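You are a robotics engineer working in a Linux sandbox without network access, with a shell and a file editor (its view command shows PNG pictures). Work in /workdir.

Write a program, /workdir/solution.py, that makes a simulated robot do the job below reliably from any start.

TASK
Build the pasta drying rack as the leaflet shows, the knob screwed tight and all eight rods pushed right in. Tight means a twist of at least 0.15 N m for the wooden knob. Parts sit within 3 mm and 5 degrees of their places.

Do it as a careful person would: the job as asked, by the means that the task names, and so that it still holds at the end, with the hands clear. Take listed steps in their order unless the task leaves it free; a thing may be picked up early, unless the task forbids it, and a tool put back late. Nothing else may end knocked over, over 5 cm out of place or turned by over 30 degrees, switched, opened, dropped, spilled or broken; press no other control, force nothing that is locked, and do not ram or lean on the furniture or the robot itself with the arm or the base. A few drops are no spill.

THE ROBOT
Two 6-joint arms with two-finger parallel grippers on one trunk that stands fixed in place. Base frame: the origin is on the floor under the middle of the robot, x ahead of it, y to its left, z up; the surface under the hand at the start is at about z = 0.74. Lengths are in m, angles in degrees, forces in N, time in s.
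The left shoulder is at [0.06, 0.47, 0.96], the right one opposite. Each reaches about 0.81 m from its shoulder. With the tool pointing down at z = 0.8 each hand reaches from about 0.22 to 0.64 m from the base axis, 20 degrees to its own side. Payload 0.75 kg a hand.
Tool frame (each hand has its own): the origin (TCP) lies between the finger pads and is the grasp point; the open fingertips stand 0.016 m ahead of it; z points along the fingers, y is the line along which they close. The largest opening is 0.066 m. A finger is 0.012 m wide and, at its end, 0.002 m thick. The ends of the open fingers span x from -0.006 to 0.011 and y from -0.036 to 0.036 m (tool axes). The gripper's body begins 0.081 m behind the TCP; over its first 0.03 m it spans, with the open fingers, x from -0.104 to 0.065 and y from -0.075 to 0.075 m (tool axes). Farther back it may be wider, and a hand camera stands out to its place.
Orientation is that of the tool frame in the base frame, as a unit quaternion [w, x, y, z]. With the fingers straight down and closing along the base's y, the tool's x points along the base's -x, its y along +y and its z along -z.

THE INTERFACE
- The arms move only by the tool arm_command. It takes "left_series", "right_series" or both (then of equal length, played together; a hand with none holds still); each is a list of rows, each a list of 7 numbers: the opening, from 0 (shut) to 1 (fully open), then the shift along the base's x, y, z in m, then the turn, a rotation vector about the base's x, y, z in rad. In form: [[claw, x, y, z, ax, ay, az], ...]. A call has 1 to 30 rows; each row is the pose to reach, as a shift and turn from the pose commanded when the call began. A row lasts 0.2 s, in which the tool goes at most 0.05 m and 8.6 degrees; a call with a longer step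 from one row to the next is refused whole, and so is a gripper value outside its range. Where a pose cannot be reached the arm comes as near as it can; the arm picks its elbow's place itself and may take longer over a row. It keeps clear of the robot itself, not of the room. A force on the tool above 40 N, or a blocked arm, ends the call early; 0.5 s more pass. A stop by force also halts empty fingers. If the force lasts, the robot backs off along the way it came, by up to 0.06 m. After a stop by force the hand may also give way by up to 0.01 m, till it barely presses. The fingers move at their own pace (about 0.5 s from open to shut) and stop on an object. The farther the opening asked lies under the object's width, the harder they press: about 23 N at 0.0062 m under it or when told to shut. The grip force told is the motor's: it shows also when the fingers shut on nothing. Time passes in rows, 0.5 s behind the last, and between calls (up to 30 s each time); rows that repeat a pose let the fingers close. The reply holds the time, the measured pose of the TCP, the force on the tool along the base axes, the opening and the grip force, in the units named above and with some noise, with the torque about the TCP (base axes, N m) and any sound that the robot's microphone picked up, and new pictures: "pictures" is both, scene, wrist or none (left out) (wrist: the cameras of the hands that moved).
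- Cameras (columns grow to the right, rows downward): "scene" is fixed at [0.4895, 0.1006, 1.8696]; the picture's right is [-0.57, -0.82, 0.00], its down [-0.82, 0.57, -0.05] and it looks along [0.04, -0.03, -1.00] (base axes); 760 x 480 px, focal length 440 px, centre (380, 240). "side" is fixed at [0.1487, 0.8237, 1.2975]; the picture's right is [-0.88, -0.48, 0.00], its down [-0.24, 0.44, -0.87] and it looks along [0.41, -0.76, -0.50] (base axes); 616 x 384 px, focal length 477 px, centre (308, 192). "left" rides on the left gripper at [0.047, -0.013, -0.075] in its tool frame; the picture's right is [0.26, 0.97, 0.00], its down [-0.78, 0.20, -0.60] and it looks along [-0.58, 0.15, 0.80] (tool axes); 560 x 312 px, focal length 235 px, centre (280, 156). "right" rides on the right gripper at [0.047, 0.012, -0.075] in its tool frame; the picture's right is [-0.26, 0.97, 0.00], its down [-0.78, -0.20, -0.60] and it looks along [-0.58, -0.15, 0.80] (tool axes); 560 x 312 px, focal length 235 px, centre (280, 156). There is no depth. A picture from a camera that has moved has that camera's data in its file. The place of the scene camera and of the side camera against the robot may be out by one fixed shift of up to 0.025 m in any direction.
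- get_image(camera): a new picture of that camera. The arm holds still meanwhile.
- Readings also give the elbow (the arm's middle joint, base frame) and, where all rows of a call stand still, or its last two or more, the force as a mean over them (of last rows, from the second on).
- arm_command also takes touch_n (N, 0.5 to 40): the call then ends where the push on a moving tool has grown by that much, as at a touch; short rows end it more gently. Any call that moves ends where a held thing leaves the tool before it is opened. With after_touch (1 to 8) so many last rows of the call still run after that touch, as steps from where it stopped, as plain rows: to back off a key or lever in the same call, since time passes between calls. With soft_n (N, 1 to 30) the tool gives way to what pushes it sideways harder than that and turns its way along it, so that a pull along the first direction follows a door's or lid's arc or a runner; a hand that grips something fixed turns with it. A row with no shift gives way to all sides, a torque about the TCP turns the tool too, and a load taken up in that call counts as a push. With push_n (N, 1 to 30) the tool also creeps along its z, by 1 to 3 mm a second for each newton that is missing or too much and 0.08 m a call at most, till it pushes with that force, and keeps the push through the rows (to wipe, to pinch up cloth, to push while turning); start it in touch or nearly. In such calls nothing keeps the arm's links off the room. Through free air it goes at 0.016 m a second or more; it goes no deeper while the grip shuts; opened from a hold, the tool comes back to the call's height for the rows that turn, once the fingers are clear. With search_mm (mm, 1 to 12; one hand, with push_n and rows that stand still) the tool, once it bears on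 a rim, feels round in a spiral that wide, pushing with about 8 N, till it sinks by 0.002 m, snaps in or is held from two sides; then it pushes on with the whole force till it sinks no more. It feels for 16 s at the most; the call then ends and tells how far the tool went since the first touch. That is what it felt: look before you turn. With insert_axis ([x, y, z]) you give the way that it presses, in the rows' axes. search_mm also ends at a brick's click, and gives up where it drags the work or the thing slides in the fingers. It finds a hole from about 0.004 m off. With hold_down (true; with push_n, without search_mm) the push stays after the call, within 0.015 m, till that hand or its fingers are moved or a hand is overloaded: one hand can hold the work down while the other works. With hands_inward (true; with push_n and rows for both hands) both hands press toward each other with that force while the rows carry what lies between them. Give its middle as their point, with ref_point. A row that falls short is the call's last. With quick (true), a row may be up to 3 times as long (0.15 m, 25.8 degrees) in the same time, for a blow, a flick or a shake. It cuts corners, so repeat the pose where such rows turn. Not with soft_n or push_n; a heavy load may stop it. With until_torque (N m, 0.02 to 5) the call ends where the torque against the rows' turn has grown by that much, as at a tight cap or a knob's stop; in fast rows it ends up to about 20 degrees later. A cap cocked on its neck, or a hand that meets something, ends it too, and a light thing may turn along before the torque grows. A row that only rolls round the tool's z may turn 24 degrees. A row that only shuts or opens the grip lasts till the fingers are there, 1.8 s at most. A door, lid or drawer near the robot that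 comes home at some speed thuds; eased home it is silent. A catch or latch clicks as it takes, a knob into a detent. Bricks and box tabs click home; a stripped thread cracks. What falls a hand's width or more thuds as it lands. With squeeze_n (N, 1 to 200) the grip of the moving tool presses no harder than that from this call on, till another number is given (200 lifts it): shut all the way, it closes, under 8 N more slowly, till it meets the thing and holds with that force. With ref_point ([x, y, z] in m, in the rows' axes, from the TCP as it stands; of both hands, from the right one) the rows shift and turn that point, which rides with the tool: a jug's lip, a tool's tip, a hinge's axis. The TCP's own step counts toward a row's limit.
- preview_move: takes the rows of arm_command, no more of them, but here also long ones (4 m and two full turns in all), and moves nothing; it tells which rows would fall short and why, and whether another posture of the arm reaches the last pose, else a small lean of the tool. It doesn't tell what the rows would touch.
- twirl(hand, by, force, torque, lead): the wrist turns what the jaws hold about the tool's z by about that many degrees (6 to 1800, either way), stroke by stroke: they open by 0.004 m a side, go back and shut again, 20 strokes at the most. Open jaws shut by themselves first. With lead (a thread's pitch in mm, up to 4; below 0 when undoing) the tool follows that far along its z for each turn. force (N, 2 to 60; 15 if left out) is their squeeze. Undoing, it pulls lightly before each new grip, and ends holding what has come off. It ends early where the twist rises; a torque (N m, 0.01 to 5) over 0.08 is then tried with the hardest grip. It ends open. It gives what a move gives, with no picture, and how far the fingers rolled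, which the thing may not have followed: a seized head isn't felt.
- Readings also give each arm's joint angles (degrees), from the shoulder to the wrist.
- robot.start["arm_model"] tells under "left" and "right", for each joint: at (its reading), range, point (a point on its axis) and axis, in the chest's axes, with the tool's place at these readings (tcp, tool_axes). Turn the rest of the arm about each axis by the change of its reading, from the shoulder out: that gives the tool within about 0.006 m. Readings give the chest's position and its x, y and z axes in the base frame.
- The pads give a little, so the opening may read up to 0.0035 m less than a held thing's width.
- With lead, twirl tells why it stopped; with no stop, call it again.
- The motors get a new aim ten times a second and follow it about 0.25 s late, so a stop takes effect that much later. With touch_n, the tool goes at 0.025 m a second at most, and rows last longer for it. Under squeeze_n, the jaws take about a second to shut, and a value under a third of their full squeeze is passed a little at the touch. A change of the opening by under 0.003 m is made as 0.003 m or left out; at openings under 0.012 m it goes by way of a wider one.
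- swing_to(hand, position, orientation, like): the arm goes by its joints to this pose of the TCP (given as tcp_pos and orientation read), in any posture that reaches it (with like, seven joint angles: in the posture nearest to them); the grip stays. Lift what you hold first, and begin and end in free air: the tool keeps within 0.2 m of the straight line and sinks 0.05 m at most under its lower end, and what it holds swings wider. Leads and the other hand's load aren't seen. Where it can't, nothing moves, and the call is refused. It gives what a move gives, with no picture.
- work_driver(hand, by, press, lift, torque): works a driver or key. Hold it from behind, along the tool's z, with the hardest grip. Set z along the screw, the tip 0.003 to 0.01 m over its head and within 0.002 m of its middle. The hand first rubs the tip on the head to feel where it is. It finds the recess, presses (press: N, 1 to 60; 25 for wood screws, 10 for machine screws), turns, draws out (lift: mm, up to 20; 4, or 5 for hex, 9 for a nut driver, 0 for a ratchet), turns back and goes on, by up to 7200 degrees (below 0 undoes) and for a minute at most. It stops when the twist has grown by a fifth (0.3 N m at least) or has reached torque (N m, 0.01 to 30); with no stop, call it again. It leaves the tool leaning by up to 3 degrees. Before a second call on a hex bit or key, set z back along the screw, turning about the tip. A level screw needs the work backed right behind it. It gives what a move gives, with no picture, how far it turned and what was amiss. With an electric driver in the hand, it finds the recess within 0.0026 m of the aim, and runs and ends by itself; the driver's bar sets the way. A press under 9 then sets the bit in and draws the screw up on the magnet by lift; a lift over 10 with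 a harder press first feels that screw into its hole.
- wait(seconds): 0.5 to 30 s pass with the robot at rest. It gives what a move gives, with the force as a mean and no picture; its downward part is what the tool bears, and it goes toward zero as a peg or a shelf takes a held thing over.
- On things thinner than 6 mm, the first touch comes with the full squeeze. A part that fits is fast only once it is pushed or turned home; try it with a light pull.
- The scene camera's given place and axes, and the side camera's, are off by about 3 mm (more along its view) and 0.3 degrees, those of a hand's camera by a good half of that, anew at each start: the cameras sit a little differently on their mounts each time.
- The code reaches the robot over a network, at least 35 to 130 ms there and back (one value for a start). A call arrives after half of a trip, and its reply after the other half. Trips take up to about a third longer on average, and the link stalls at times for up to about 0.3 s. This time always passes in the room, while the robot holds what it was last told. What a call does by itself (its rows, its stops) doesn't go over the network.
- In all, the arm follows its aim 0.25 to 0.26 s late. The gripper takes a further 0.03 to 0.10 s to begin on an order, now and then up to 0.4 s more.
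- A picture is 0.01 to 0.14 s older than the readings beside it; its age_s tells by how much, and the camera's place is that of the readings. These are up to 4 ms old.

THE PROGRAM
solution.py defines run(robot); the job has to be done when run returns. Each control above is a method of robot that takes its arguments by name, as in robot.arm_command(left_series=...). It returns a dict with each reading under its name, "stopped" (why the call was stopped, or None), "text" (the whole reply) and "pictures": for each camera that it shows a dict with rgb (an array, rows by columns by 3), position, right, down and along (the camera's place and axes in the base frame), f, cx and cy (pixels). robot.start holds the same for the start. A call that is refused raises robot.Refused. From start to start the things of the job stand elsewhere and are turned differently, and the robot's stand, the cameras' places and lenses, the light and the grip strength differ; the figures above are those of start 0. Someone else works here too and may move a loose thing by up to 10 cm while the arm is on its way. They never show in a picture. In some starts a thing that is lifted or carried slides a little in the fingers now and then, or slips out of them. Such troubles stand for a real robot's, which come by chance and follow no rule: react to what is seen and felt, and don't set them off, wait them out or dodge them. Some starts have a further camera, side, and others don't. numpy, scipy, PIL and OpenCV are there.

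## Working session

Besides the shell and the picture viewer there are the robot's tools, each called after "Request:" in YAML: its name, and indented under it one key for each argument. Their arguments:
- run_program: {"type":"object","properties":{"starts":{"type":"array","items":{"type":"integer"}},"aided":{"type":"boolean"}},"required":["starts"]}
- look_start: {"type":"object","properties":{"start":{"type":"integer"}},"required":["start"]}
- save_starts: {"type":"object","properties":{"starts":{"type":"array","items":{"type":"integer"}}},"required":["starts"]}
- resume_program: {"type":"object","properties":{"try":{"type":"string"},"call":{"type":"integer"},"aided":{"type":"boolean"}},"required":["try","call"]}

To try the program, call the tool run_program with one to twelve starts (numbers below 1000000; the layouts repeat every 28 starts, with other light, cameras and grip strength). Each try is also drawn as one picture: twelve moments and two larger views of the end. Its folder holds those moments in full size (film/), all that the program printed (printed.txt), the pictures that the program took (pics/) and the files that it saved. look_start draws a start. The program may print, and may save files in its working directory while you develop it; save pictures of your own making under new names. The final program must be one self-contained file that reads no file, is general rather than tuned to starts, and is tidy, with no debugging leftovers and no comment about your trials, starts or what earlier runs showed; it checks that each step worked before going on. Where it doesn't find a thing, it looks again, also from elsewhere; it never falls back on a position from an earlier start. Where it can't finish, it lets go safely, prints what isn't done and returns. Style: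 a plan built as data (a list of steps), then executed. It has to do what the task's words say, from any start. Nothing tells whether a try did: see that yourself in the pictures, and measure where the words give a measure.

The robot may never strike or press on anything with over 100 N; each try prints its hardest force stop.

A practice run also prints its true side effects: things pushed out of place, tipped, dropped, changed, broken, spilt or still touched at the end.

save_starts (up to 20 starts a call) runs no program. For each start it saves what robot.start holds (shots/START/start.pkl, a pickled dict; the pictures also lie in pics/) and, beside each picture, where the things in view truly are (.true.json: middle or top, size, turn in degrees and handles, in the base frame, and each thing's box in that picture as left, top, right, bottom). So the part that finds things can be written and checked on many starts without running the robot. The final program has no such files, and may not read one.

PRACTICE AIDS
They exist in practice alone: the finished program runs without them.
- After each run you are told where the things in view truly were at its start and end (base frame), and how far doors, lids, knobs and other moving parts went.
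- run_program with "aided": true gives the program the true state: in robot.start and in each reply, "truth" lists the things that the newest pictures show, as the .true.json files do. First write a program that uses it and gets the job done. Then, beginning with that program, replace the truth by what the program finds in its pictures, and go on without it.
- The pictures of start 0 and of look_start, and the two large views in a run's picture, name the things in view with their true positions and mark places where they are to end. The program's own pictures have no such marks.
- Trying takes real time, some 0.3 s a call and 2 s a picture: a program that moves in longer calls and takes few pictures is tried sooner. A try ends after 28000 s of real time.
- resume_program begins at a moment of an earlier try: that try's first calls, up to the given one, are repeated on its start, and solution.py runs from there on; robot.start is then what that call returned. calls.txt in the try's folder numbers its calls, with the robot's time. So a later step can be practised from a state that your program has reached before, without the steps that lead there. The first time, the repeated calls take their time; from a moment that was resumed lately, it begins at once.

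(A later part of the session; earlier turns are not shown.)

```bash
cd /workdir; ls; ls dev dev/src; wc -l dev/src/*
```

```text
dev
pics
runs
shots
solution.py
start0
dev:
ax.py
ax115.pkl
ax119.pkl
ax2.py
cal0.pkl
cal0.py
cal1.py
cal2.pkl
cal2.py
col.py
common.py
creep.py
devlog.py
dims.py
drags.py
drop.py
dry.py
dry2.py
e1.py
e10.py
e11.py
e12.py
e13.py
e14.py
e15.py
e16.py
e17.py
e18.py
e19.py
e2.py
e3.py
e4.py
e5.py
e6.py
e7.py
e8.py
e9.py
e_1.py
e_2.py
e_3.py
ed1.py
ed2.py
ed3.py
ed4.py
ed5.py
ed6.py
ed7.py
entry.py
final.py
fing.pkl
fing.py
fing2.py
fits.py
fr.py
fr2.pkl
fr2.py
full.py
head.txt
ins.py
kin0.py
load.py
mk.py
mont.py
notes.py
notes.txt
parts.py
pics.py
posts.pkl
rect.py
rods.py
slid.py
src
src_033
src_034
src_ctx4
src_ctx6
src_ctx8
src_ctx9
sub.py
sv.py
sv2.py
t1.py
t10.py
t11.py
t12.py
t13.py
t14.py
t15.py
t16.py
t17.py
t18.py
t19.py
t2.py
t20.py
t21.py
t3.py
t30.py
t31.py
t32.py
t33.py
t34.py
t35.py
t36.py
t37.py
t38.py
t39.py
t4.py
t40.py
t41.py
t42.py
t5.py
t6.py
t7.py
t8.py
t9.py
tab.py
v0.py
zoom.py

dev/src:
00_base.py
10_arm.py
20_shapes.py
30_fit.py
35_space.py
40_world.py
45_search.py
50_calibrate.py
55_lookout.py
60_hands.py
65_join.py
70_rack.py
90_run.py
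   116 dev/src/00_base.py
   250 dev/src/10_arm.py
   154 dev/src/20_shapes.py
   263 dev/src/30_fit.py
   173 dev/src/35_space.py
   253 dev/src/40_world.py
   135 dev/src/45_search.py
   114 dev/src/50_calibrate.py
   155 dev/src/55_lookout.py
   283 dev/src/60_hands.py
   369 dev/src/65_join.py
   260 dev/src/70_rack.py
     4 dev/src/90_run.py
  2529 total
```

```bash
cd /workdir; (OMP_NUM_THREADS=1 python3 dev/dry.py 0 14 > /tmp/dry_a.txt 2>&1 &) ; (OMP_NUM_THREADS=1 python3 dev/dry.py 14 28 > /tmp/dry_b.txt 2>&1 &); cat dev/src/00_base.py dev/src/10_arm.py
```

```text
import contextlib
import copy
import functools
import itertools

import cv2
import numpy as np
from scipy.spatial.transform import Rotation

DEG = np.pi / 180
EX, EY, UP = np.eye(3)
HANDS = ("left", "right")


class Trouble(Exception):
    """A step did not work."""


# ---------------------------------------------------------------- geometry

def rx(a):
    c, s = np.cos(a), np.sin(a)
    return np.array([[1, 0, 0], [0, c, -s], [0, s, c]])


def ry(a):
    c, s = np.cos(a), np.sin(a)
    return np.array([[c, 0, s], [0, 1, 0], [-s, 0, c]])


def rz(a):
    c, s = np.cos(a), np.sin(a)
    return np.array([[c, -s, 0], [s, c, 0], [0, 0, 1]])


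def norm(v):
    return float(np.linalg.norm(v))


def unit(v):
    v = np.asarray(v, float)
    return v / np.maximum(np.linalg.norm(v, axis=-1, keepdims=True), 1e-12)


def turn(vector):
    return cv2.Rodrigues(np.asarray(vector, float))[0]


def rotvec(rot):
    return Rotation.from_matrix(rot).as_rotvec()


def wrap(angle, period=2 * np.pi):
    return (angle + period / 2) % period - period / 2


def heading(v):
    return float(np.arctan2(v[1], v[0]))


def level_distance(a, b):
    return norm((a - b)[:2])


def skew(v):
    return np.array([[0, -v[2], v[1]], [v[2], 0, -v[0]], [-v[1], v[0], 0]])


class Pose:
    """A place p and axes R."""

    def __init__(self, p=(0, 0, 0), R=None):
        self.p = np.array(p, float)
        self.R = np.eye(3) if R is None else np.array(R, float)

    def __matmul__(self, other):
        return Pose(self.p + self.R @ other.p, self.R @ other.R)

    def __call__(self, points):
        return np.asarray(points, float) @ self.R.T + self.p

    def local(self, points):
        return (np.asarray(points, float) - self.p) @ self.R

    def inv(self):
        return Pose(-self.p @ self.R, self.R.T)

    def shifted(self, shift):
        return Pose(self.p + shift, self.R)

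    def swung(self, pivot, vector):
        """Turned about the pivot by the rotation vector."""
        return Pose(pivot + turn(vector) @ (self.p - pivot), turn(vector) @ self.R)

    def nudged(self, step):
        """Shifted and turned along its own axes."""
        return self @ Pose(step[:3], turn(step[3:]))

    def step_to(self, other):
        return np.r_[self.local(other.p), rotvec(self.R.T @ other.R)]

    def towards(self, other, share):
        return self.nudged(self.step_to(other) * share)

    @property
    def yaw(self):
        return heading(self.R[:, 0])

    @property
    def lean(self):
        return float(np.arccos(np.clip(self.R[2, 2], -1, 1)))


def tool_axes(azimuth, tilt, roll=0.0):
    """Fingers tilted from straight down towards the azimuth; roll 0 has the camera below."""
    return rz(azimuth) @ ry(np.pi - tilt) @ rz(roll)


# ---------------------------------------------------------------- the arms

MOVING_JOINTS = [0, 1, 3, 4, 5, 6]
FULL_OPENING = 0.066
STIFFNESS = np.array([160, 265, 300, 70, 130, 20])


class Chain:
    """Kinematics of one arm, from the robot's own arm model."""

    def __init__(self, start, hand):
        model = start["arm_model"][hand]
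        points = np.array(model["point"]) + np.round(start["chest position"], 3)
        self.shoulder = points[1]
        self.sense = model["axis"][0][2]
        upper = points[3] - points[1]
        self.upper = norm(upper)
        self.fore = norm(points[5] - points[3])
        self.hand = norm(np.array(model["tcp"]) - model["point"][5])
        self.crook = np.arcsin(upper[:2] @ rz(self.sense * model["at"][0] * DEG)[:2, 0] / self.upper)
        self.crook -= model["at"][1] * DEG
        self.low, self.high = np.array(model["range"])[MOVING_JOINTS].T * DEG

    def frames(self, q):
        """The tool's pose, a point on each joint's axis, and the axes."""
        waist = rz(self.sense * q[0])
        elbow = self.shoulder + waist @ ry(q[1] + self.crook)[:, 2] * self.upper
        fore = waist @ ry(q[1] + q[2])
        wrist = elbow + fore[:, 2] * self.fore
        rolled = fore @ rz(self.sense * q[3])
        R = rolled @ ry(q[4]) @ rz(self.sense * q[5])
        points = np.array([self.shoulder, self.shoulder, elbow, wrist, wrist, wrist])
        axes = np.array([self.sense * UP, waist[:, 1], waist[:, 1], self.sense * fore[:, 2],
                         rolled[:, 1], self.sense * R[:, 2]])
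        return Pose(wrist + R[:, 2] * self.hand, R), points, axes

    def pose(self, q):
        return self.frames(q)[0]

    def jacobian(self, q, point):
        _, points, axes = self.frames(q)
        return np.hstack([np.cross(axes, point - points), axes]).T

    def posture(self, pose):
        """The joint angles that reach the pose with the elbow up and the wrist bent forward; or None."""
        wrist = pose.p - pose.R[:, 2] * self.hand - self.shoulder
        reach = norm(wrist)
        if not 0.1 < reach < self.upper + self.fore - 0.002:
            return None
        azimuth = heading(wrist)
        slope = np.arccos(wrist[2] / reach)
        upper = slope - np.arccos((self.upper ** 2 + reach ** 2 - self.fore ** 2) / (2 * self.upper * reach))
        fore = slope + np.arccos((self.fore ** 2 + reach ** 2 - self.upper ** 2) / (2 * self.fore * reach))
        M = (rz(azimuth) @ ry(fore)).T @ pose.R
        q = np.array([self.sense * azimuth, upper - self.crook, fore - upper + self.crook,
                      self.sense * np.arctan2(M[1, 2], M[0, 2]), np.arccos(np.clip(M[2, 2], -1, 1)),
                      self.sense * np.arctan2(M[2, 1], -M[2, 0])])
        return q if np.all(q > self.low) and np.all(q < self.high) else None

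    def slack(self, q):
        """How far each joint sags under the arm's weight, and half the width of its friction band."""
        pose, points, axes = self.frames(q)
        centres = np.array([0.3 * points[1] + 0.7 * points[2], (points[2] + points[3]) / 2,
                            points[3] + 0.09 * pose.R[:, 2]])
        weights = np.outer([7.8, 6.9, 8.8], -UP)
        shoulder = np.cross(centres - points[1], weights).sum(0) @ axes[1]
        elbow = np.cross(centres[1:] - points[2], weights[1:]).sum(0) @ axes[2]
        sag = np.array([0, 0.19 * shoulder, 0.09 * elbow, 0, 0.05, 0])
        band = np.array([0.17, 0.6 + 0.08 * abs(shoulder), 0.45, 0.42, 0.25, 0.35])
        return sag * DEG, band * DEG


class Arm:
    """One arm, moved in true coordinates: its joints' zero errors, sag and friction are allowed for."""

    def __init__(self, link, hand):
        self.link, self.name = link, hand
        self.chain = Chain(link.reading, hand)
        self.zero = np.zeros(6)
        self.shift = np.zeros(3)
        self.trim = {1: np.zeros(6), -1: np.zeros(6)}
        self.command = self.read_pose()
        self.grip = 1.0
        self.force = np.zeros(3)
        self.aim = self.q

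    def read(self, what):
        return np.array(self.link.reading[f"{self.name}_{what}"], float)

    def read_q(self):
        q = self.read("joint angles")[MOVING_JOINTS] * DEG
        place = self.read("tcp_pos")
        J = self.chain.jacobian(q, place)[:3]
        return q + J.T @ np.linalg.solve(J @ J.T + 0.01 * np.eye(3), place - self.chain.pose(q).p)

    def read_pose(self):
        return self.chain.pose(self.read_q())

    @property
    def q(self):
        return self.read_q() + self.zero

    @property
    def pose(self):
        return self.tool(self.q)

    @property
    def target(self):
        return self.tool(self.aim)

    @property
    def opening(self):
        return float(self.read("opening"))

    def tool(self, q):
        return self.chain.pose(q).shifted(self.shift)

    def correct(self, errors):
        """Takes in newly found errors of the joints' zeros and of the arm's place."""
        self.zero, self.aim, self.shift = self.zero + errors[:6], self.aim + errors[:6], self.shift + errors[6:]

    def rest(self):
        """Takes where the arm is as where it should be."""
        self.force, self.aim = np.zeros(3), self.q
        pose, like = self.chain.pose(self.lead(self.aim, np.zeros(6))), np.insert(self.read_q() / DEG, 2, 0.0)
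        x, y, z, w = Rotation.from_matrix(pose.R).as_quat().tolist()
        try:
            self.link.call("swing_to", hand=self.name, position=pose.p.tolist(), orientation=[w, x, y, z], like=like.tolist())
            self.command = pose
        except Trouble:
            self.command = self.read_pose()

    def posture(self, pose):
        return self.chain.posture(pose.shifted(-self.shift))

    def solve(self, pose):
        q = self.posture(pose)
        if q is None:
            raise Trouble(f"the {self.name} hand cannot reach there")
        return q

    def lead(self, q, way):
        """The joint command that brings the joints to q when they come in the given directions."""
        sag, band = self.chain.slack(q)
        trim = np.where(way > 0, self.trim[1], np.where(way < 0, self.trim[-1], (self.trim[1] + self.trim[-1]) / 2))
        strain = self.force @ self.chain.jacobian(q, self.chain.pose(q).p)[:3] / STIFFNESS if self.force.any() else 0
        return q - self.zero - sag + way * band + trim + strain

    def send(self, commands, **options):
        """Plays joint commands as rows, in as many calls as they need; tells whether a torque ended them."""
        rows, last = [], self.command
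        for pose in map(self.chain.pose, commands):
            step = last.step_to(pose)
            rolling = norm(step[:3]) < 1e-6 and norm(step[3:5]) < 1e-6
            count = int(max(norm(step[:3]) / 0.048, norm(step[3:]) / ((23 if rolling else 8.3) * DEG))) + 1
            rows += [last.towards(pose, (i + 1) / count) for i in range(count)]
            last = pose
        while rows:
            part, rows = rows[:30], rows[30:]
            series = [[self.grip, *(pose.p - self.command.p), *rotvec(pose.R @ self.command.R.T)] for pose in part]
            stop = self.link.call("arm_command", **{self.name + "_series": np.array(series).tolist()}, **options)["stopped"]
            self.command = part[-1]
            if stop:
                self.rest()
                if "torque" in stop and options:
                    return True
                raise Trouble(f"the {self.name} arm was {stop}")
        return False

    def follow(self, path, free=True):
        """Goes through the true joint angles of the path and comes to rest inside the friction band."""
        commands, way, last = [], np.zeros(6), self.q if free else self.aim
        turned = last
        for q in path:
            ahead = np.where(np.abs(q - last) > 0.03 * DEG, np.sign(q - last), way)
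            turned, way, last = np.where(ahead == way, turned, last), ahead, q
            commands.append(self.lead(q, way))
        self.aim = path[-1]
        self.send(commands + commands[-1:] * 2 + [self.lead(self.aim, np.zeros(6))])
        servo_log(self, path, way, turned, free)
        miss = np.clip(self.aim - self.q, -0.5 * DEG, 0.5 * DEG) * free * (np.abs(self.aim - turned) > 0.7 * DEG)
        for side in (1, -1):
            self.trim[side] = np.clip(self.trim[side] + 0.4 * miss * (way == side), -0.7 * DEG, 0.7 * DEG)

    def line(self, pose, pace):
        """Joint angles along the straight way to the pose."""
        begin = self.target
        step = begin.step_to(pose)
        count = int(max(norm(step[:3]) / pace, norm(step[3:]) / (pace * 5))) + 1
        path = [self.solve(begin.towards(pose, (i + 1) / count)) for i in range(count)]
        if np.abs(np.diff([self.aim] + path, axis=0)).max() > 45 * DEG:
            raise Trouble(f"the {self.name} arm cannot go straight there")
        return path

    def glide(self, pose, pace=0.01):
        self.force = np.zeros(3)
        self.follow(self.line(pose, pace))

    def press(self, pose, force=(0, 0, 0), pace=0.003):
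        """Glides while in touch with something, leaning on it with the force."""
        self.force = np.array(force, float)
        self.follow(self.line(pose, pace), free=False)

    def settle(self, pose, within, way=None, point=(0, 0, 0), tries=4):
        """Comes to the pose along the way, with a new run-up while the tool's point ends too far to the side."""
        level = way is not None and abs(way[2]) < 0.5
        run_up = -0.015 * pose.R[:, 2] if way is None else 0.008 * UP - 0.015 * way
        run_up *= next((share for share in (1, 0.6) if self.posture(pose.shifted(share * run_up)) is not None), 0.3)
        way = pose.R[:, 2] if way is None else way
        for attempt in range(tries):
            if attempt or norm(self.target.p - pose.p) < 0.008:
                if level:
                    self.glide(self.target.shifted(-0.019 * way))
                self.glide(pose.shifted(run_up))
            self.glide(pose, 0.005)
            miss = self.pose(point) - pose(point)
            if norm(np.cross(miss, way)) < within and abs(miss @ way) < 2.5 * within:
                break
        note("settle", attempt, miss * 1e3)

    def roll(self, angle, pace, **options):
        """Turns the last joint alone to the angle; tells whether a torque ended the turn."""
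        way = np.r_[np.zeros(5), np.sign(angle - self.aim[5])]
        angles = np.linspace(self.aim[5], angle, int(abs(angle - self.aim[5]) / pace) + 2)[1:]
        path = [np.r_[self.aim[:5], each] for each in angles]
        self.aim = path[-1]
        return self.send([self.lead(q, way) for q in path], **options)

    def set_opening(self, width):
        self.grip = float(np.clip(width / FULL_OPENING, 0, 1))
        if self.link.call("arm_command", **{self.name + "_series": [[self.grip, 0, 0, 0, 0, 0, 0]] * 2})["stopped"]:
            self.rest()


class Link:
    """The robot, with its newest readings."""

    def __init__(self, robot):
        self.robot = robot
        self.reading = dict(robot.start)

    def call(self, control, **arguments):
        try:
            reply = getattr(self.robot, control)(**arguments)
        except self.robot.Refused as refusal:
            raise Trouble(f"{control} was refused: {refusal}") from None
        self.reading.update(reply)
        return reply
```

```bash
cd /workdir; cat dev/src/65_join.py
```

```text
# ---------------------------------------------------------------- taking things and putting them together

ALIGNED = 0.0008
SEATED = 0.0015
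PECKS = np.array([(0, 0), (1.2, 0), (-1.2, 0), (0, 0.8), (0, -0.8)]) / 1000
SHORTFALLS = {"rod": 0.002, "knob": 0.003}


class Hands:
    """Picking, putting down and joining, each under the cameras' eyes."""

    def __init__(self, world):
        self.world, self.planner, self.lookout = world, Planner(world), Lookout(world)

    def holds(self, arm, thing):
        return 0.68 * WIDTHS[thing.kind] < arm.opening < WIDTHS[thing.kind] + 0.004

    def take(self, arm, thing, grasp, witnesses=()):
        """Closes the fingers on the thing."""
        world = self.world
        arm.set_opening(open_for(thing))
        if not world.space(arm, [thing]).rate(pick_tools(thing, grasp), 0):
            world.park(world.other(arm))
        beside = [rod for rod in world.all("rod") if thing.kind == "rod" and rod is not thing and not rod.missing
                  and rod.carrier is thing.carrier and norm(rod.pose.p - thing.pose.p) < 0.15]
        for back in (STAND_OFF, 0.028, 0):
            rated = world.space(arm, [thing]).rate(pick_tools(thing, grasp), -0.003)
            if not rated:
                raise Trouble(f"the fingers have no room at the {thing.name}")
            if back == STAND_OFF:
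                world.travel(arm, rated[1][0])
            else:
                arm.settle(before(thing, thing.pose @ grasp, back), 0.003 if back else 0.0013, tries=2 if back else 3)
            views = [world.look(arm.name)]
            if world.see(views, [thing], [*beside, *witnesses], (1.5, 4) if back else (0.7,)):
                if back and thing.kind == "rod" and thing.carrier is None:
                    world.find_ends(views, thing)
            elif back == STAND_OFF:
                thing.missing = thing.carrier is None
                raise Trouble(f"the {thing.name} is not where it was")
        if abs(arm.pose.local((thing.pose @ grasp).p)[1]) > 0.0018:
            arm.settle(thing.pose @ grasp, 0.0013, tries=2)
        arm.set_opening(0)
        note("closed", thing.name, round(arm.opening * 1e3, 1), arm.read("gripper_force"), arm.pose.local((thing.pose @ grasp).p) * 1e3, truth_of(world, thing.name))
        if not self.holds(arm, thing):
            arm.set_opening(open_for(thing))
            raise Trouble(f"the fingers did not close on the {thing.name}")
        thing.hand_over(arm)
        thing.place = squared(thing.kind, thing.place)

    def pick(self, arm, thing, grasp):
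        self.take(arm, thing, grasp)
        arm.glide(arm.target.shifted(0.05 * UP), 0.006)
        self.world.see([self.world.look(arm.name)], [thing])

    def let_go(self, arm, thing, carrier=None, seat=None):
        arm.set_opening(open_for(thing))
        thing.hand_over(carrier, seat)
        arm.glide(backed(arm.target, 0.042), 0.008)

    def put_down(self, arm, thing, near, shunned=(), suits=lambda place: True):
        """Sets the held thing on a free place of the table, one that suits if there is any."""
        ways, others = itertools.tee(self.planner.set_downs(arm, thing, near, shunned))
        way = next((way for way in ways if suits(way[1])), None) or next(others, None)
        if way is None:
            raise Trouble(f"there is no place to put the {thing.name} down")
        joint, seat, chain = way
        note("put down", thing.name, seat.p, round(seat.lean / DEG), truth_of(self.world, thing.name))
        self.world.travel(arm, chain[0])
        arm.glide(joint.tool(seat, thing.place.inv(), 0.002), 0.005)
        arm.press(arm.target, -3 * UP)
        self.let_go(arm, thing)
        thing.place, thing.tumbled = seat, thing.tumbled or bool(seat.lean > 0.1)
        if thing.tumbled and thing.kind in SMALL_PARTS:
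            thing.missing = not self.lookout.scrutinise(thing)
            if thing.missing:
                raise Trouble(f"the {thing.name} did not stay where it was put")

    def pull(self, arm, thing, tools, ways):
        """Moves the hooked fingers through the poses, but no farther than the thing comes along."""
        _, down, pull = HOOKING[thing.kind]
        arm.press(arm.target, -down * UP)
        for tool, way in zip(tools, ways):
            arm.press(tool, pull * way - down * UP, 0.005)
            lag = arm.pose.p - arm.target.p
            note("dragged", tool.p, lag * 1e3, truth_of(self.world, thing.name))
            if norm(lag) > 0.028 or lag[2] < -0.007:
                break

    def drag(self, thing, points, arm, first):
        """Slides a thing through the points, with the shut fingertips in its hole."""
        world, least = self.world, 0.75 if thing.kind == "foot" else 0.5
        world.park(world.other(arm))
        arm.set_opening(FULL_OPENING)
        world.travel(arm, first)
        if not world.see([world.look(arm.name)], [thing], wides=(2, 5)) or level_distance(thing.pose.p, points[0]) > 0.015:
            thing.missing = True
            raise Trouble(f"the {thing.name} is not where it was")
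        tools = hook_tools(arm, thing, [thing.pose.p, *points[1:]]) or hook_tools(arm, thing, points)
        arm.set_opening(0)
        arm.settle(tools[0].shifted(0.018 * UP), 0.001, -UP)
        try:
            arm.press(tools[0])
            if world.see([world.look(arm.name)], [thing], wides=(2,), least=least):
                self.pull(arm, thing, tools[1:], unit(np.diff(points, axis=0)))
        finally:
            thing.place = Pose(arm.pose((0, 0, 0.019)) * (1, 1, 0) + thing.pose.p[2] * UP, thing.pose.R)
            arm.press(arm.pose)
            arm.glide(before(thing, arm.pose, 0.07))
            arm.set_opening(FULL_OPENING)
        thing.missing = not world.see([world.look(arm.name)], [thing], wides=(5, 15), least=least)
        if thing.missing:
            raise Trouble(f"the {thing.name} did not come along")

    def draw_near(self, thing):
        """Slides a hub that is too far off to be gripped to where it can be."""
        world, planner, pose = self.world, self.planner, thing.pose
        others = stacked(bulk_of(other for other in world.things.values() if other is not thing))
        room = min(0.018, gaps_between(stacked(bulk_of([thing])), others).min() - 0.003)
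        for length, angle, arm in itertools.product((0.06, 0.09, 0.13), (0, 20, -20, 40, -40, 60, -60), world.arms.values()):
            way = rz(angle * DEG) @ unit((arm.chain.shoulder - pose.p) * (1, 1, 0))
            points = np.linspace(pose.p, pose.p + length * way, 4)
            swept = stacked([box for point in points[1:] for box in placed(Pose(point, pose.R), thing.shape.bulk)])
            how = gaps_between(swept, others).min() > room and planner.drag(thing, points)
            if how and planner.grasp_at(thing, Pose(points[-1], pose.R), None, [arm], 3.0):
                return self.drag(thing, points, *how)
        raise Trouble(f"the {thing.name} is out of reach")

    def shift(self, thing, near, shunned=(), suits=lambda place: True):
        """Moves a loose thing to another place on the table."""
        choice = self.planner.grasp(thing, None, self.world.arms.values())
        if choice:
            self.pick(choice[1], thing, choice[2])
            self.put_down(choice[1], thing, near, shunned, suits)
        elif thing.kind in HOOKING:
            self.draw_near(thing)
        else:
            raise Trouble(f"the {thing.name} is out of reach")

    def watch(self, arm, thing, joint, wides=(1.0, 4.0)):
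        """Updates the thing and its joint from both hands' cameras; gives the views if both were seen."""
        world = self.world
        for _ in range(2):
            views = [world.look(each.name) for each in (arm, world.other(arm))]
            if world.see(views, [thing], joint.witnesses, wides, witnessed=True):
                return views
        return []

    def post_hands(self, arm, joint, shown, postures):
        """Sends the arm to the last of its postures, and the other hand to where it sees the joint and each
        (shape, pose, spot) while the arm is in the first."""
        world, watcher, witness = self.world, self.world.other(arm), joint.witnesses[0]
        watcher.set_opening(FULL_OPENING)
        for _ in range(2):
            q = self.planner.vantage(watcher, joint, [*shown, (witness.shape, witness.pose, joint.opening)], postures + [arm.aim])
            if q is None:
                world.park(watcher)
            else:
                world.travel(watcher, q)
            posted = watcher.aim
            world.travel(arm, postures[-1])
            if watcher.aim is posted:
                break

    def present(self, arm, thing, joint):
        """Brings the held thing near its joint, and the other hand to watch; gives its seat."""
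        world, grasp = self.world, thing.place.inv()
        seated = self.planner.seat(world.space(arm, [thing], open_for(thing), other_at=[]), joint, grasp, least=-0.003)
        if not seated:
            self.put_down(arm, thing, thing.pose.p)
            raise Trouble(f"the {thing.name} has to be held in another way")
        _, seat, chain = seated
        near = joint.tool(seat, grasp, joint.depth + 0.004)
        spots = [joint.opening] + [joint.opening - ROD_LENGTH * joint.inward] * joint.level
        self.post_hands(arm, joint, [(thing.shape, near @ thing.place, spot) for spot in spots], [arm.solve(near), *chain[::-1]])
        return seat

    def align(self, arm, thing, joint, seat, offset):
        """Brings the held thing's tip to just before the mouth; gives the joint as it will lie under the push."""
        for look in range(4):
            views = self.watch(arm, thing, joint, (1, 4, 9))
            if not views:
                raise Trouble(f"the {thing.name} and its place are not both to be seen")
            if joint.level and look == 0:
                self.world.find_ends(views, thing)
            course = joint.course(offset)
            short, aside, slant = course.misfit(thing, seat)
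            note("misfit", round((short - course.depth) * 1e3, 1), round(aside * 1e3, 1), round(slant / DEG, 1), round(joint.misfit(thing, seat)[0] * 1e3), truth_of(self.world, thing.name), truth_of(self.world, "post"))
            if short < course.depth + 0.008 and aside < ALIGNED * (1 + look / 4) and slant < 1.2 * DEG:
                break
            gap = 0.004 if aside < 0.009 and slant < 6 * DEG else 0.02
            arm.settle(course.tool(seat, thing.place.inv(), course.depth + gap), ALIGNED, course.inward, thing.place(joint.tip(seat)), 3)
        return course

    def lower(self, arm, thing, joint, seat, radius):
        """Lowers the thing a little way in, feeling round so widely if it bears on the rim; tells whether it went in."""
        reach = min(joint.depth, 0.008)
        aim = joint.tool(seat, thing.place.inv(), joint.depth - reach)
        arm.press(aim, pace=0.002)
        for step in range(1, 7):
            short, aside, slant = joint.misfit(thing, seat)
            note("enter", step, True, round((short - joint.depth) * 1e3, 1), round(aside * 1e3, 1), round(slant / DEG, 1), truth_of(self.world, thing.name))
            if short < joint.depth - reach / 2 and aside < 0.004:
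                arm.press(aim, -4 * UP)
                seen = self.watch(arm, thing, joint, (2.0, 5.0))
                short, aside, slant = joint.misfit(thing, seat)
                note("entered", bool(seen), round((short - joint.depth) * 1e3, 1), round(aside * 1e3, 1), round(slant / DEG, 1), truth_of(self.world, thing.name))
                return bool(seen) and short < joint.depth - reach / 2 and slant < (4 + self.planner.whim) * DEG
            if aside > 0.002 + radius:
                break
            side = radius * (step > 1) * rz(step * 2.4)[:, 0]
            arm.press(aim.swung(joint.opening, (2, -2, 0)[step % 3] * DEG * UP).shifted(side), -3 * UP, 0.002)
        return False

    def press_down(self, arm, thing, joint, seat):
        """Pushes the entered thing down to the end of its way."""
        home = joint.tool(seat, thing.place.inv())
        arm.press(home)
        for force, twist in ((5, 0), (9, 1.5), (13, -1.5)):
            arm.press(home.swung(joint.opening, twist * DEG * UP), -force * UP)
            note("pushed", force, np.array(joint.misfit(thing, seat)) * (1e3, 1e3, 1 / DEG), truth_of(self.world, thing.name))
            if joint.misfit(thing, seat)[0] < SEATED or thing.kind == "knob":
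                break
        arm.press(arm.pose)

    def feed(self, arm, rod, joint, seat, course):
        """Pushes the rod's tip past the mouth, never so far that the foot tips much; tells whether it went in."""
        rod.entered, short, aside = True, joint.depth - 0.005, np.zeros(3)
        for _ in range(3):
            arm.press(course.tool(seat, rod.place.inv(), short).shifted(aside), pace=0.002)
            if not self.watch(arm, rod, joint, (2.0, 4.0)):
                break
            miss = rod.pose(joint.tip(seat)) - joint.opening
            note("enter", _ + 0, True, round(-miss @ joint.inward * 1e3, 1), round(norm(np.cross(miss, joint.inward)) * 1e3, 1), round(miss[2] * 1e3, 1), round(joint.beyond(course) * 1e3, 1), truth_of(self.world, rod.name), truth_of(self.world, "post"))
            if norm(np.cross(miss, joint.inward)) > 0.006:
                break
            if miss @ joint.inward > 0.003:
                return True
            if miss @ joint.inward < -0.001 and joint.beyond(course) > 0:
                rod.place = rod.place.shifted(-(miss @ joint.inward) * joint.inward @ arm.pose.R)
                return False
            aside = aside - miss + joint.inward * (miss @ joint.inward)
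            short -= np.clip(0.004 - joint.beyond(course), 0, 0.004)
        return False

    def push_in(self, arm, rod, joint, seat, course, upright):
        """Pushes the rod to the bottom of its hole and lets the post come back upright; tells whether it was in the hole."""
        rod.entered, beyond, across = True, 0.002, np.cross(UP, course.inward)
        for pitch in (0, 1.5, -1.5, 0):
            arm.press(course.tool(seat, rod.place.inv(), -beyond).swung(course.carrier.pose(joint.mouth), pitch * DEG * across), pace=0.002)
            self.watch(arm, rod, joint, (2.0, 4.0))
            note("pushed", np.array(joint.misfit(rod, seat)) * (1e3, 1e3, 1 / DEG), round(joint.beyond(course) * 1e3, 1), truth_of(self.world, rod.name), truth_of(self.world, "post"))
            if joint.misfit(rod, seat)[0] < 0.0008 and joint.beyond(course) > -0.001:
                break
            beyond += np.clip(0.002 - joint.beyond(course), 0, 0.004)
        if joint.misfit(rod, seat)[0] > 0.008:
            return False
        hub = upright.towards(course.carrier.pose, 0.45)
        arm.press((hub @ seat @ rod.place.inv()).swung(hub(joint.mouth), -DEG * across), pace=0.0015)
        return True

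    def push_home(self, arm, thing, joint, seat, course, upright):
        if joint.level:
            return self.push_in(arm, thing, joint, seat, course, upright)
        self.press_down(arm, thing, joint, seat)
        return True

    def release(self, arm, thing, joint, seat):
        self.let_go(arm, thing, joint.carrier, seat)
        thing.place = seat

    def insert(self, arm, thing, joint):
        seat = self.present(arm, thing, joint)
        for peck in PECKS:
            course, upright = self.align(arm, thing, joint, seat, peck * (1 + self.planner.whim) + (0.0005, 0)), joint.carrier.pose
            inside = False
            with contextlib.suppress(Trouble):
                if joint.level:
                    inside = self.feed(arm, thing, joint, seat, course)
                else:
                    inside = self.lower(arm, thing, joint, seat, 0.001 + norm(peck))
                inside = inside and self.push_home(arm, thing, joint, seat, course, upright)
            if inside or not self.holds(arm, thing):
                return self.release(arm, thing, joint, seat)
            arm.press(arm.target.shifted((course.misfit(thing, seat)[0] - course.depth - 0.022) * course.inward))
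            thing.entered = False
        raise Trouble(f"the {thing.name} does not go in")

    def measure(self, thing, joint, arm, allowed):
        """How far a joined thing is short of home, or None if it is not there, and whether that is clear to see.

        Unless it is seen to be within the allowed shortfall, it is looked at again from elsewhere.
        """
        world, views, short, clear = self.world, [], None, False
        for watcher in [None] + sorted(world.arms.values(), key=lambda each: norm(each.chain.shoulder - thing.pose.p)):
            if watcher:
                arm = world.other(watcher)
                world.park(arm)
                spot = thing.pose.p - joint.inward * ROD_LENGTH / 2 if joint.level else joint.opening
                self.post_hands(arm, joint, [(thing.shape, thing.pose, spot)], [arm.aim])
            new = [world.look(each.name) for each in ([watcher] if watcher else [arm, world.other(arm)])]
            if world.see(new + views, [thing], joint.witnesses, (2.0, 6.0), witnessed=True):
                views = new + views
                clear = not joint.level or world.gauge(new, thing) or world.gauge(views, thing)
                short = joint.misfit(thing, thing.seat)[0]
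                note("shortfall", thing.name, np.array(joint.misfit(thing, thing.seat)) * (1e3, 1e3, 1 / DEG), clear, truth_of(self.world, thing.name), truth_of(self.world, joint.carrier.name))
                if clear and short < allowed:
                    break
        return short, clear

    def reseat(self, thing, joint):
        """Takes hold of a joined thing again and pushes it home."""
        seat, arms, joint = thing.seat, self.world.arms.values(), copy.copy(joint)
        joint.seats = [seat]
        choice = self.planner.grasp(thing, joint, arms, 8.0) or self.planner.grasp(thing, None, arms)
        if not choice:
            raise Trouble(f"the {thing.name} cannot be reached to push it home")
        _, arm, grasp = choice
        chain = self.world.space(arm, [thing], open_for(thing), other_at=[]).rate(pick_tools(thing, grasp), -0.003)[1]
        arm.set_opening(open_for(thing))
        self.post_hands(arm, joint, [(thing.shape, thing.pose, joint.opening)], chain[::-1])
        self.take(arm, thing, grasp, joint.witnesses)
        try:
            self.push_home(arm, thing, joint, seat, joint.course(), joint.carrier.pose)
        finally:
            self.release(arm, thing, joint, seat)
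        return arm

    def confirm(self, thing, joint, arm):
        """Makes sure that the joined thing is there and home."""
        for pushes in range(3):
            doubts = pushes + self.planner.whim
            allowed = SHORTFALLS.get(thing.kind, SEATED) + 0.0004 * min(doubts, 3)
            short, clear = self.measure(thing, joint, arm, allowed)
            if short is None or short > joint.depth - 0.001:
                thing.lose()
                raise Trouble(f"the {thing.name} is not in its place")
            if short < allowed and (clear or doubts):
                return
            arm = self.reseat(thing, joint)
        raise Trouble(f"the {thing.name} does not go right home")

    def fetch(self, things, joint, arms):
        """Picks up one of the things in a grasp that suits the joint, after moving it to a better place if need be."""
        planner, long = self.planner, things[0].kind in ("post", "rod")
        for limit in np.array([9.0, 16.0, 30.0, 30.0, 30.0][long:]) + 2 * planner.whim:
            for thing in things:
                choice = planner.grasp(thing, joint, arms, 5.0) or planner.grasp(thing, joint, self.world.arms.values(), limit)
                if choice:
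                    note("fetch", thing.name, round(float(choice[0]), 1), choice[1].name, choice[2].p * 1e3, round(180 - (thing.pose @ choice[2]).lean / DEG))
                    self.pick(choice[1], thing, choice[2])
                    return thing
            thing = things[planner.random.integers(min(len(things), 2))]
            if limit >= 30 or not long:
                note("shift", thing.name)
                self.shift(thing, joint.carrier.pose.p * (1, 0.5, 0) + (0.12, 0, TABLE),
                           suits=lambda place: planner.grasp_at(thing, place, joint, arms, 16.0))
        raise Trouble(f"the {thing.name} cannot be held in a way that suits its place")

    def join(self, things, joint, arms):
        """Puts one of the things into the joint, or goes on with one that is held or there."""
        thing = next((thing for thing in things if thing.carrier is not None), None) or self.fetch(things, joint, arms)
        arm = thing.arm
        if arm:
            checkpoint(self.world, thing.name + " picked")
            self.insert(arm, thing, joint)
        self.confirm(thing, joint, arm or self.world.nearest_arm(thing.pose.p))
```

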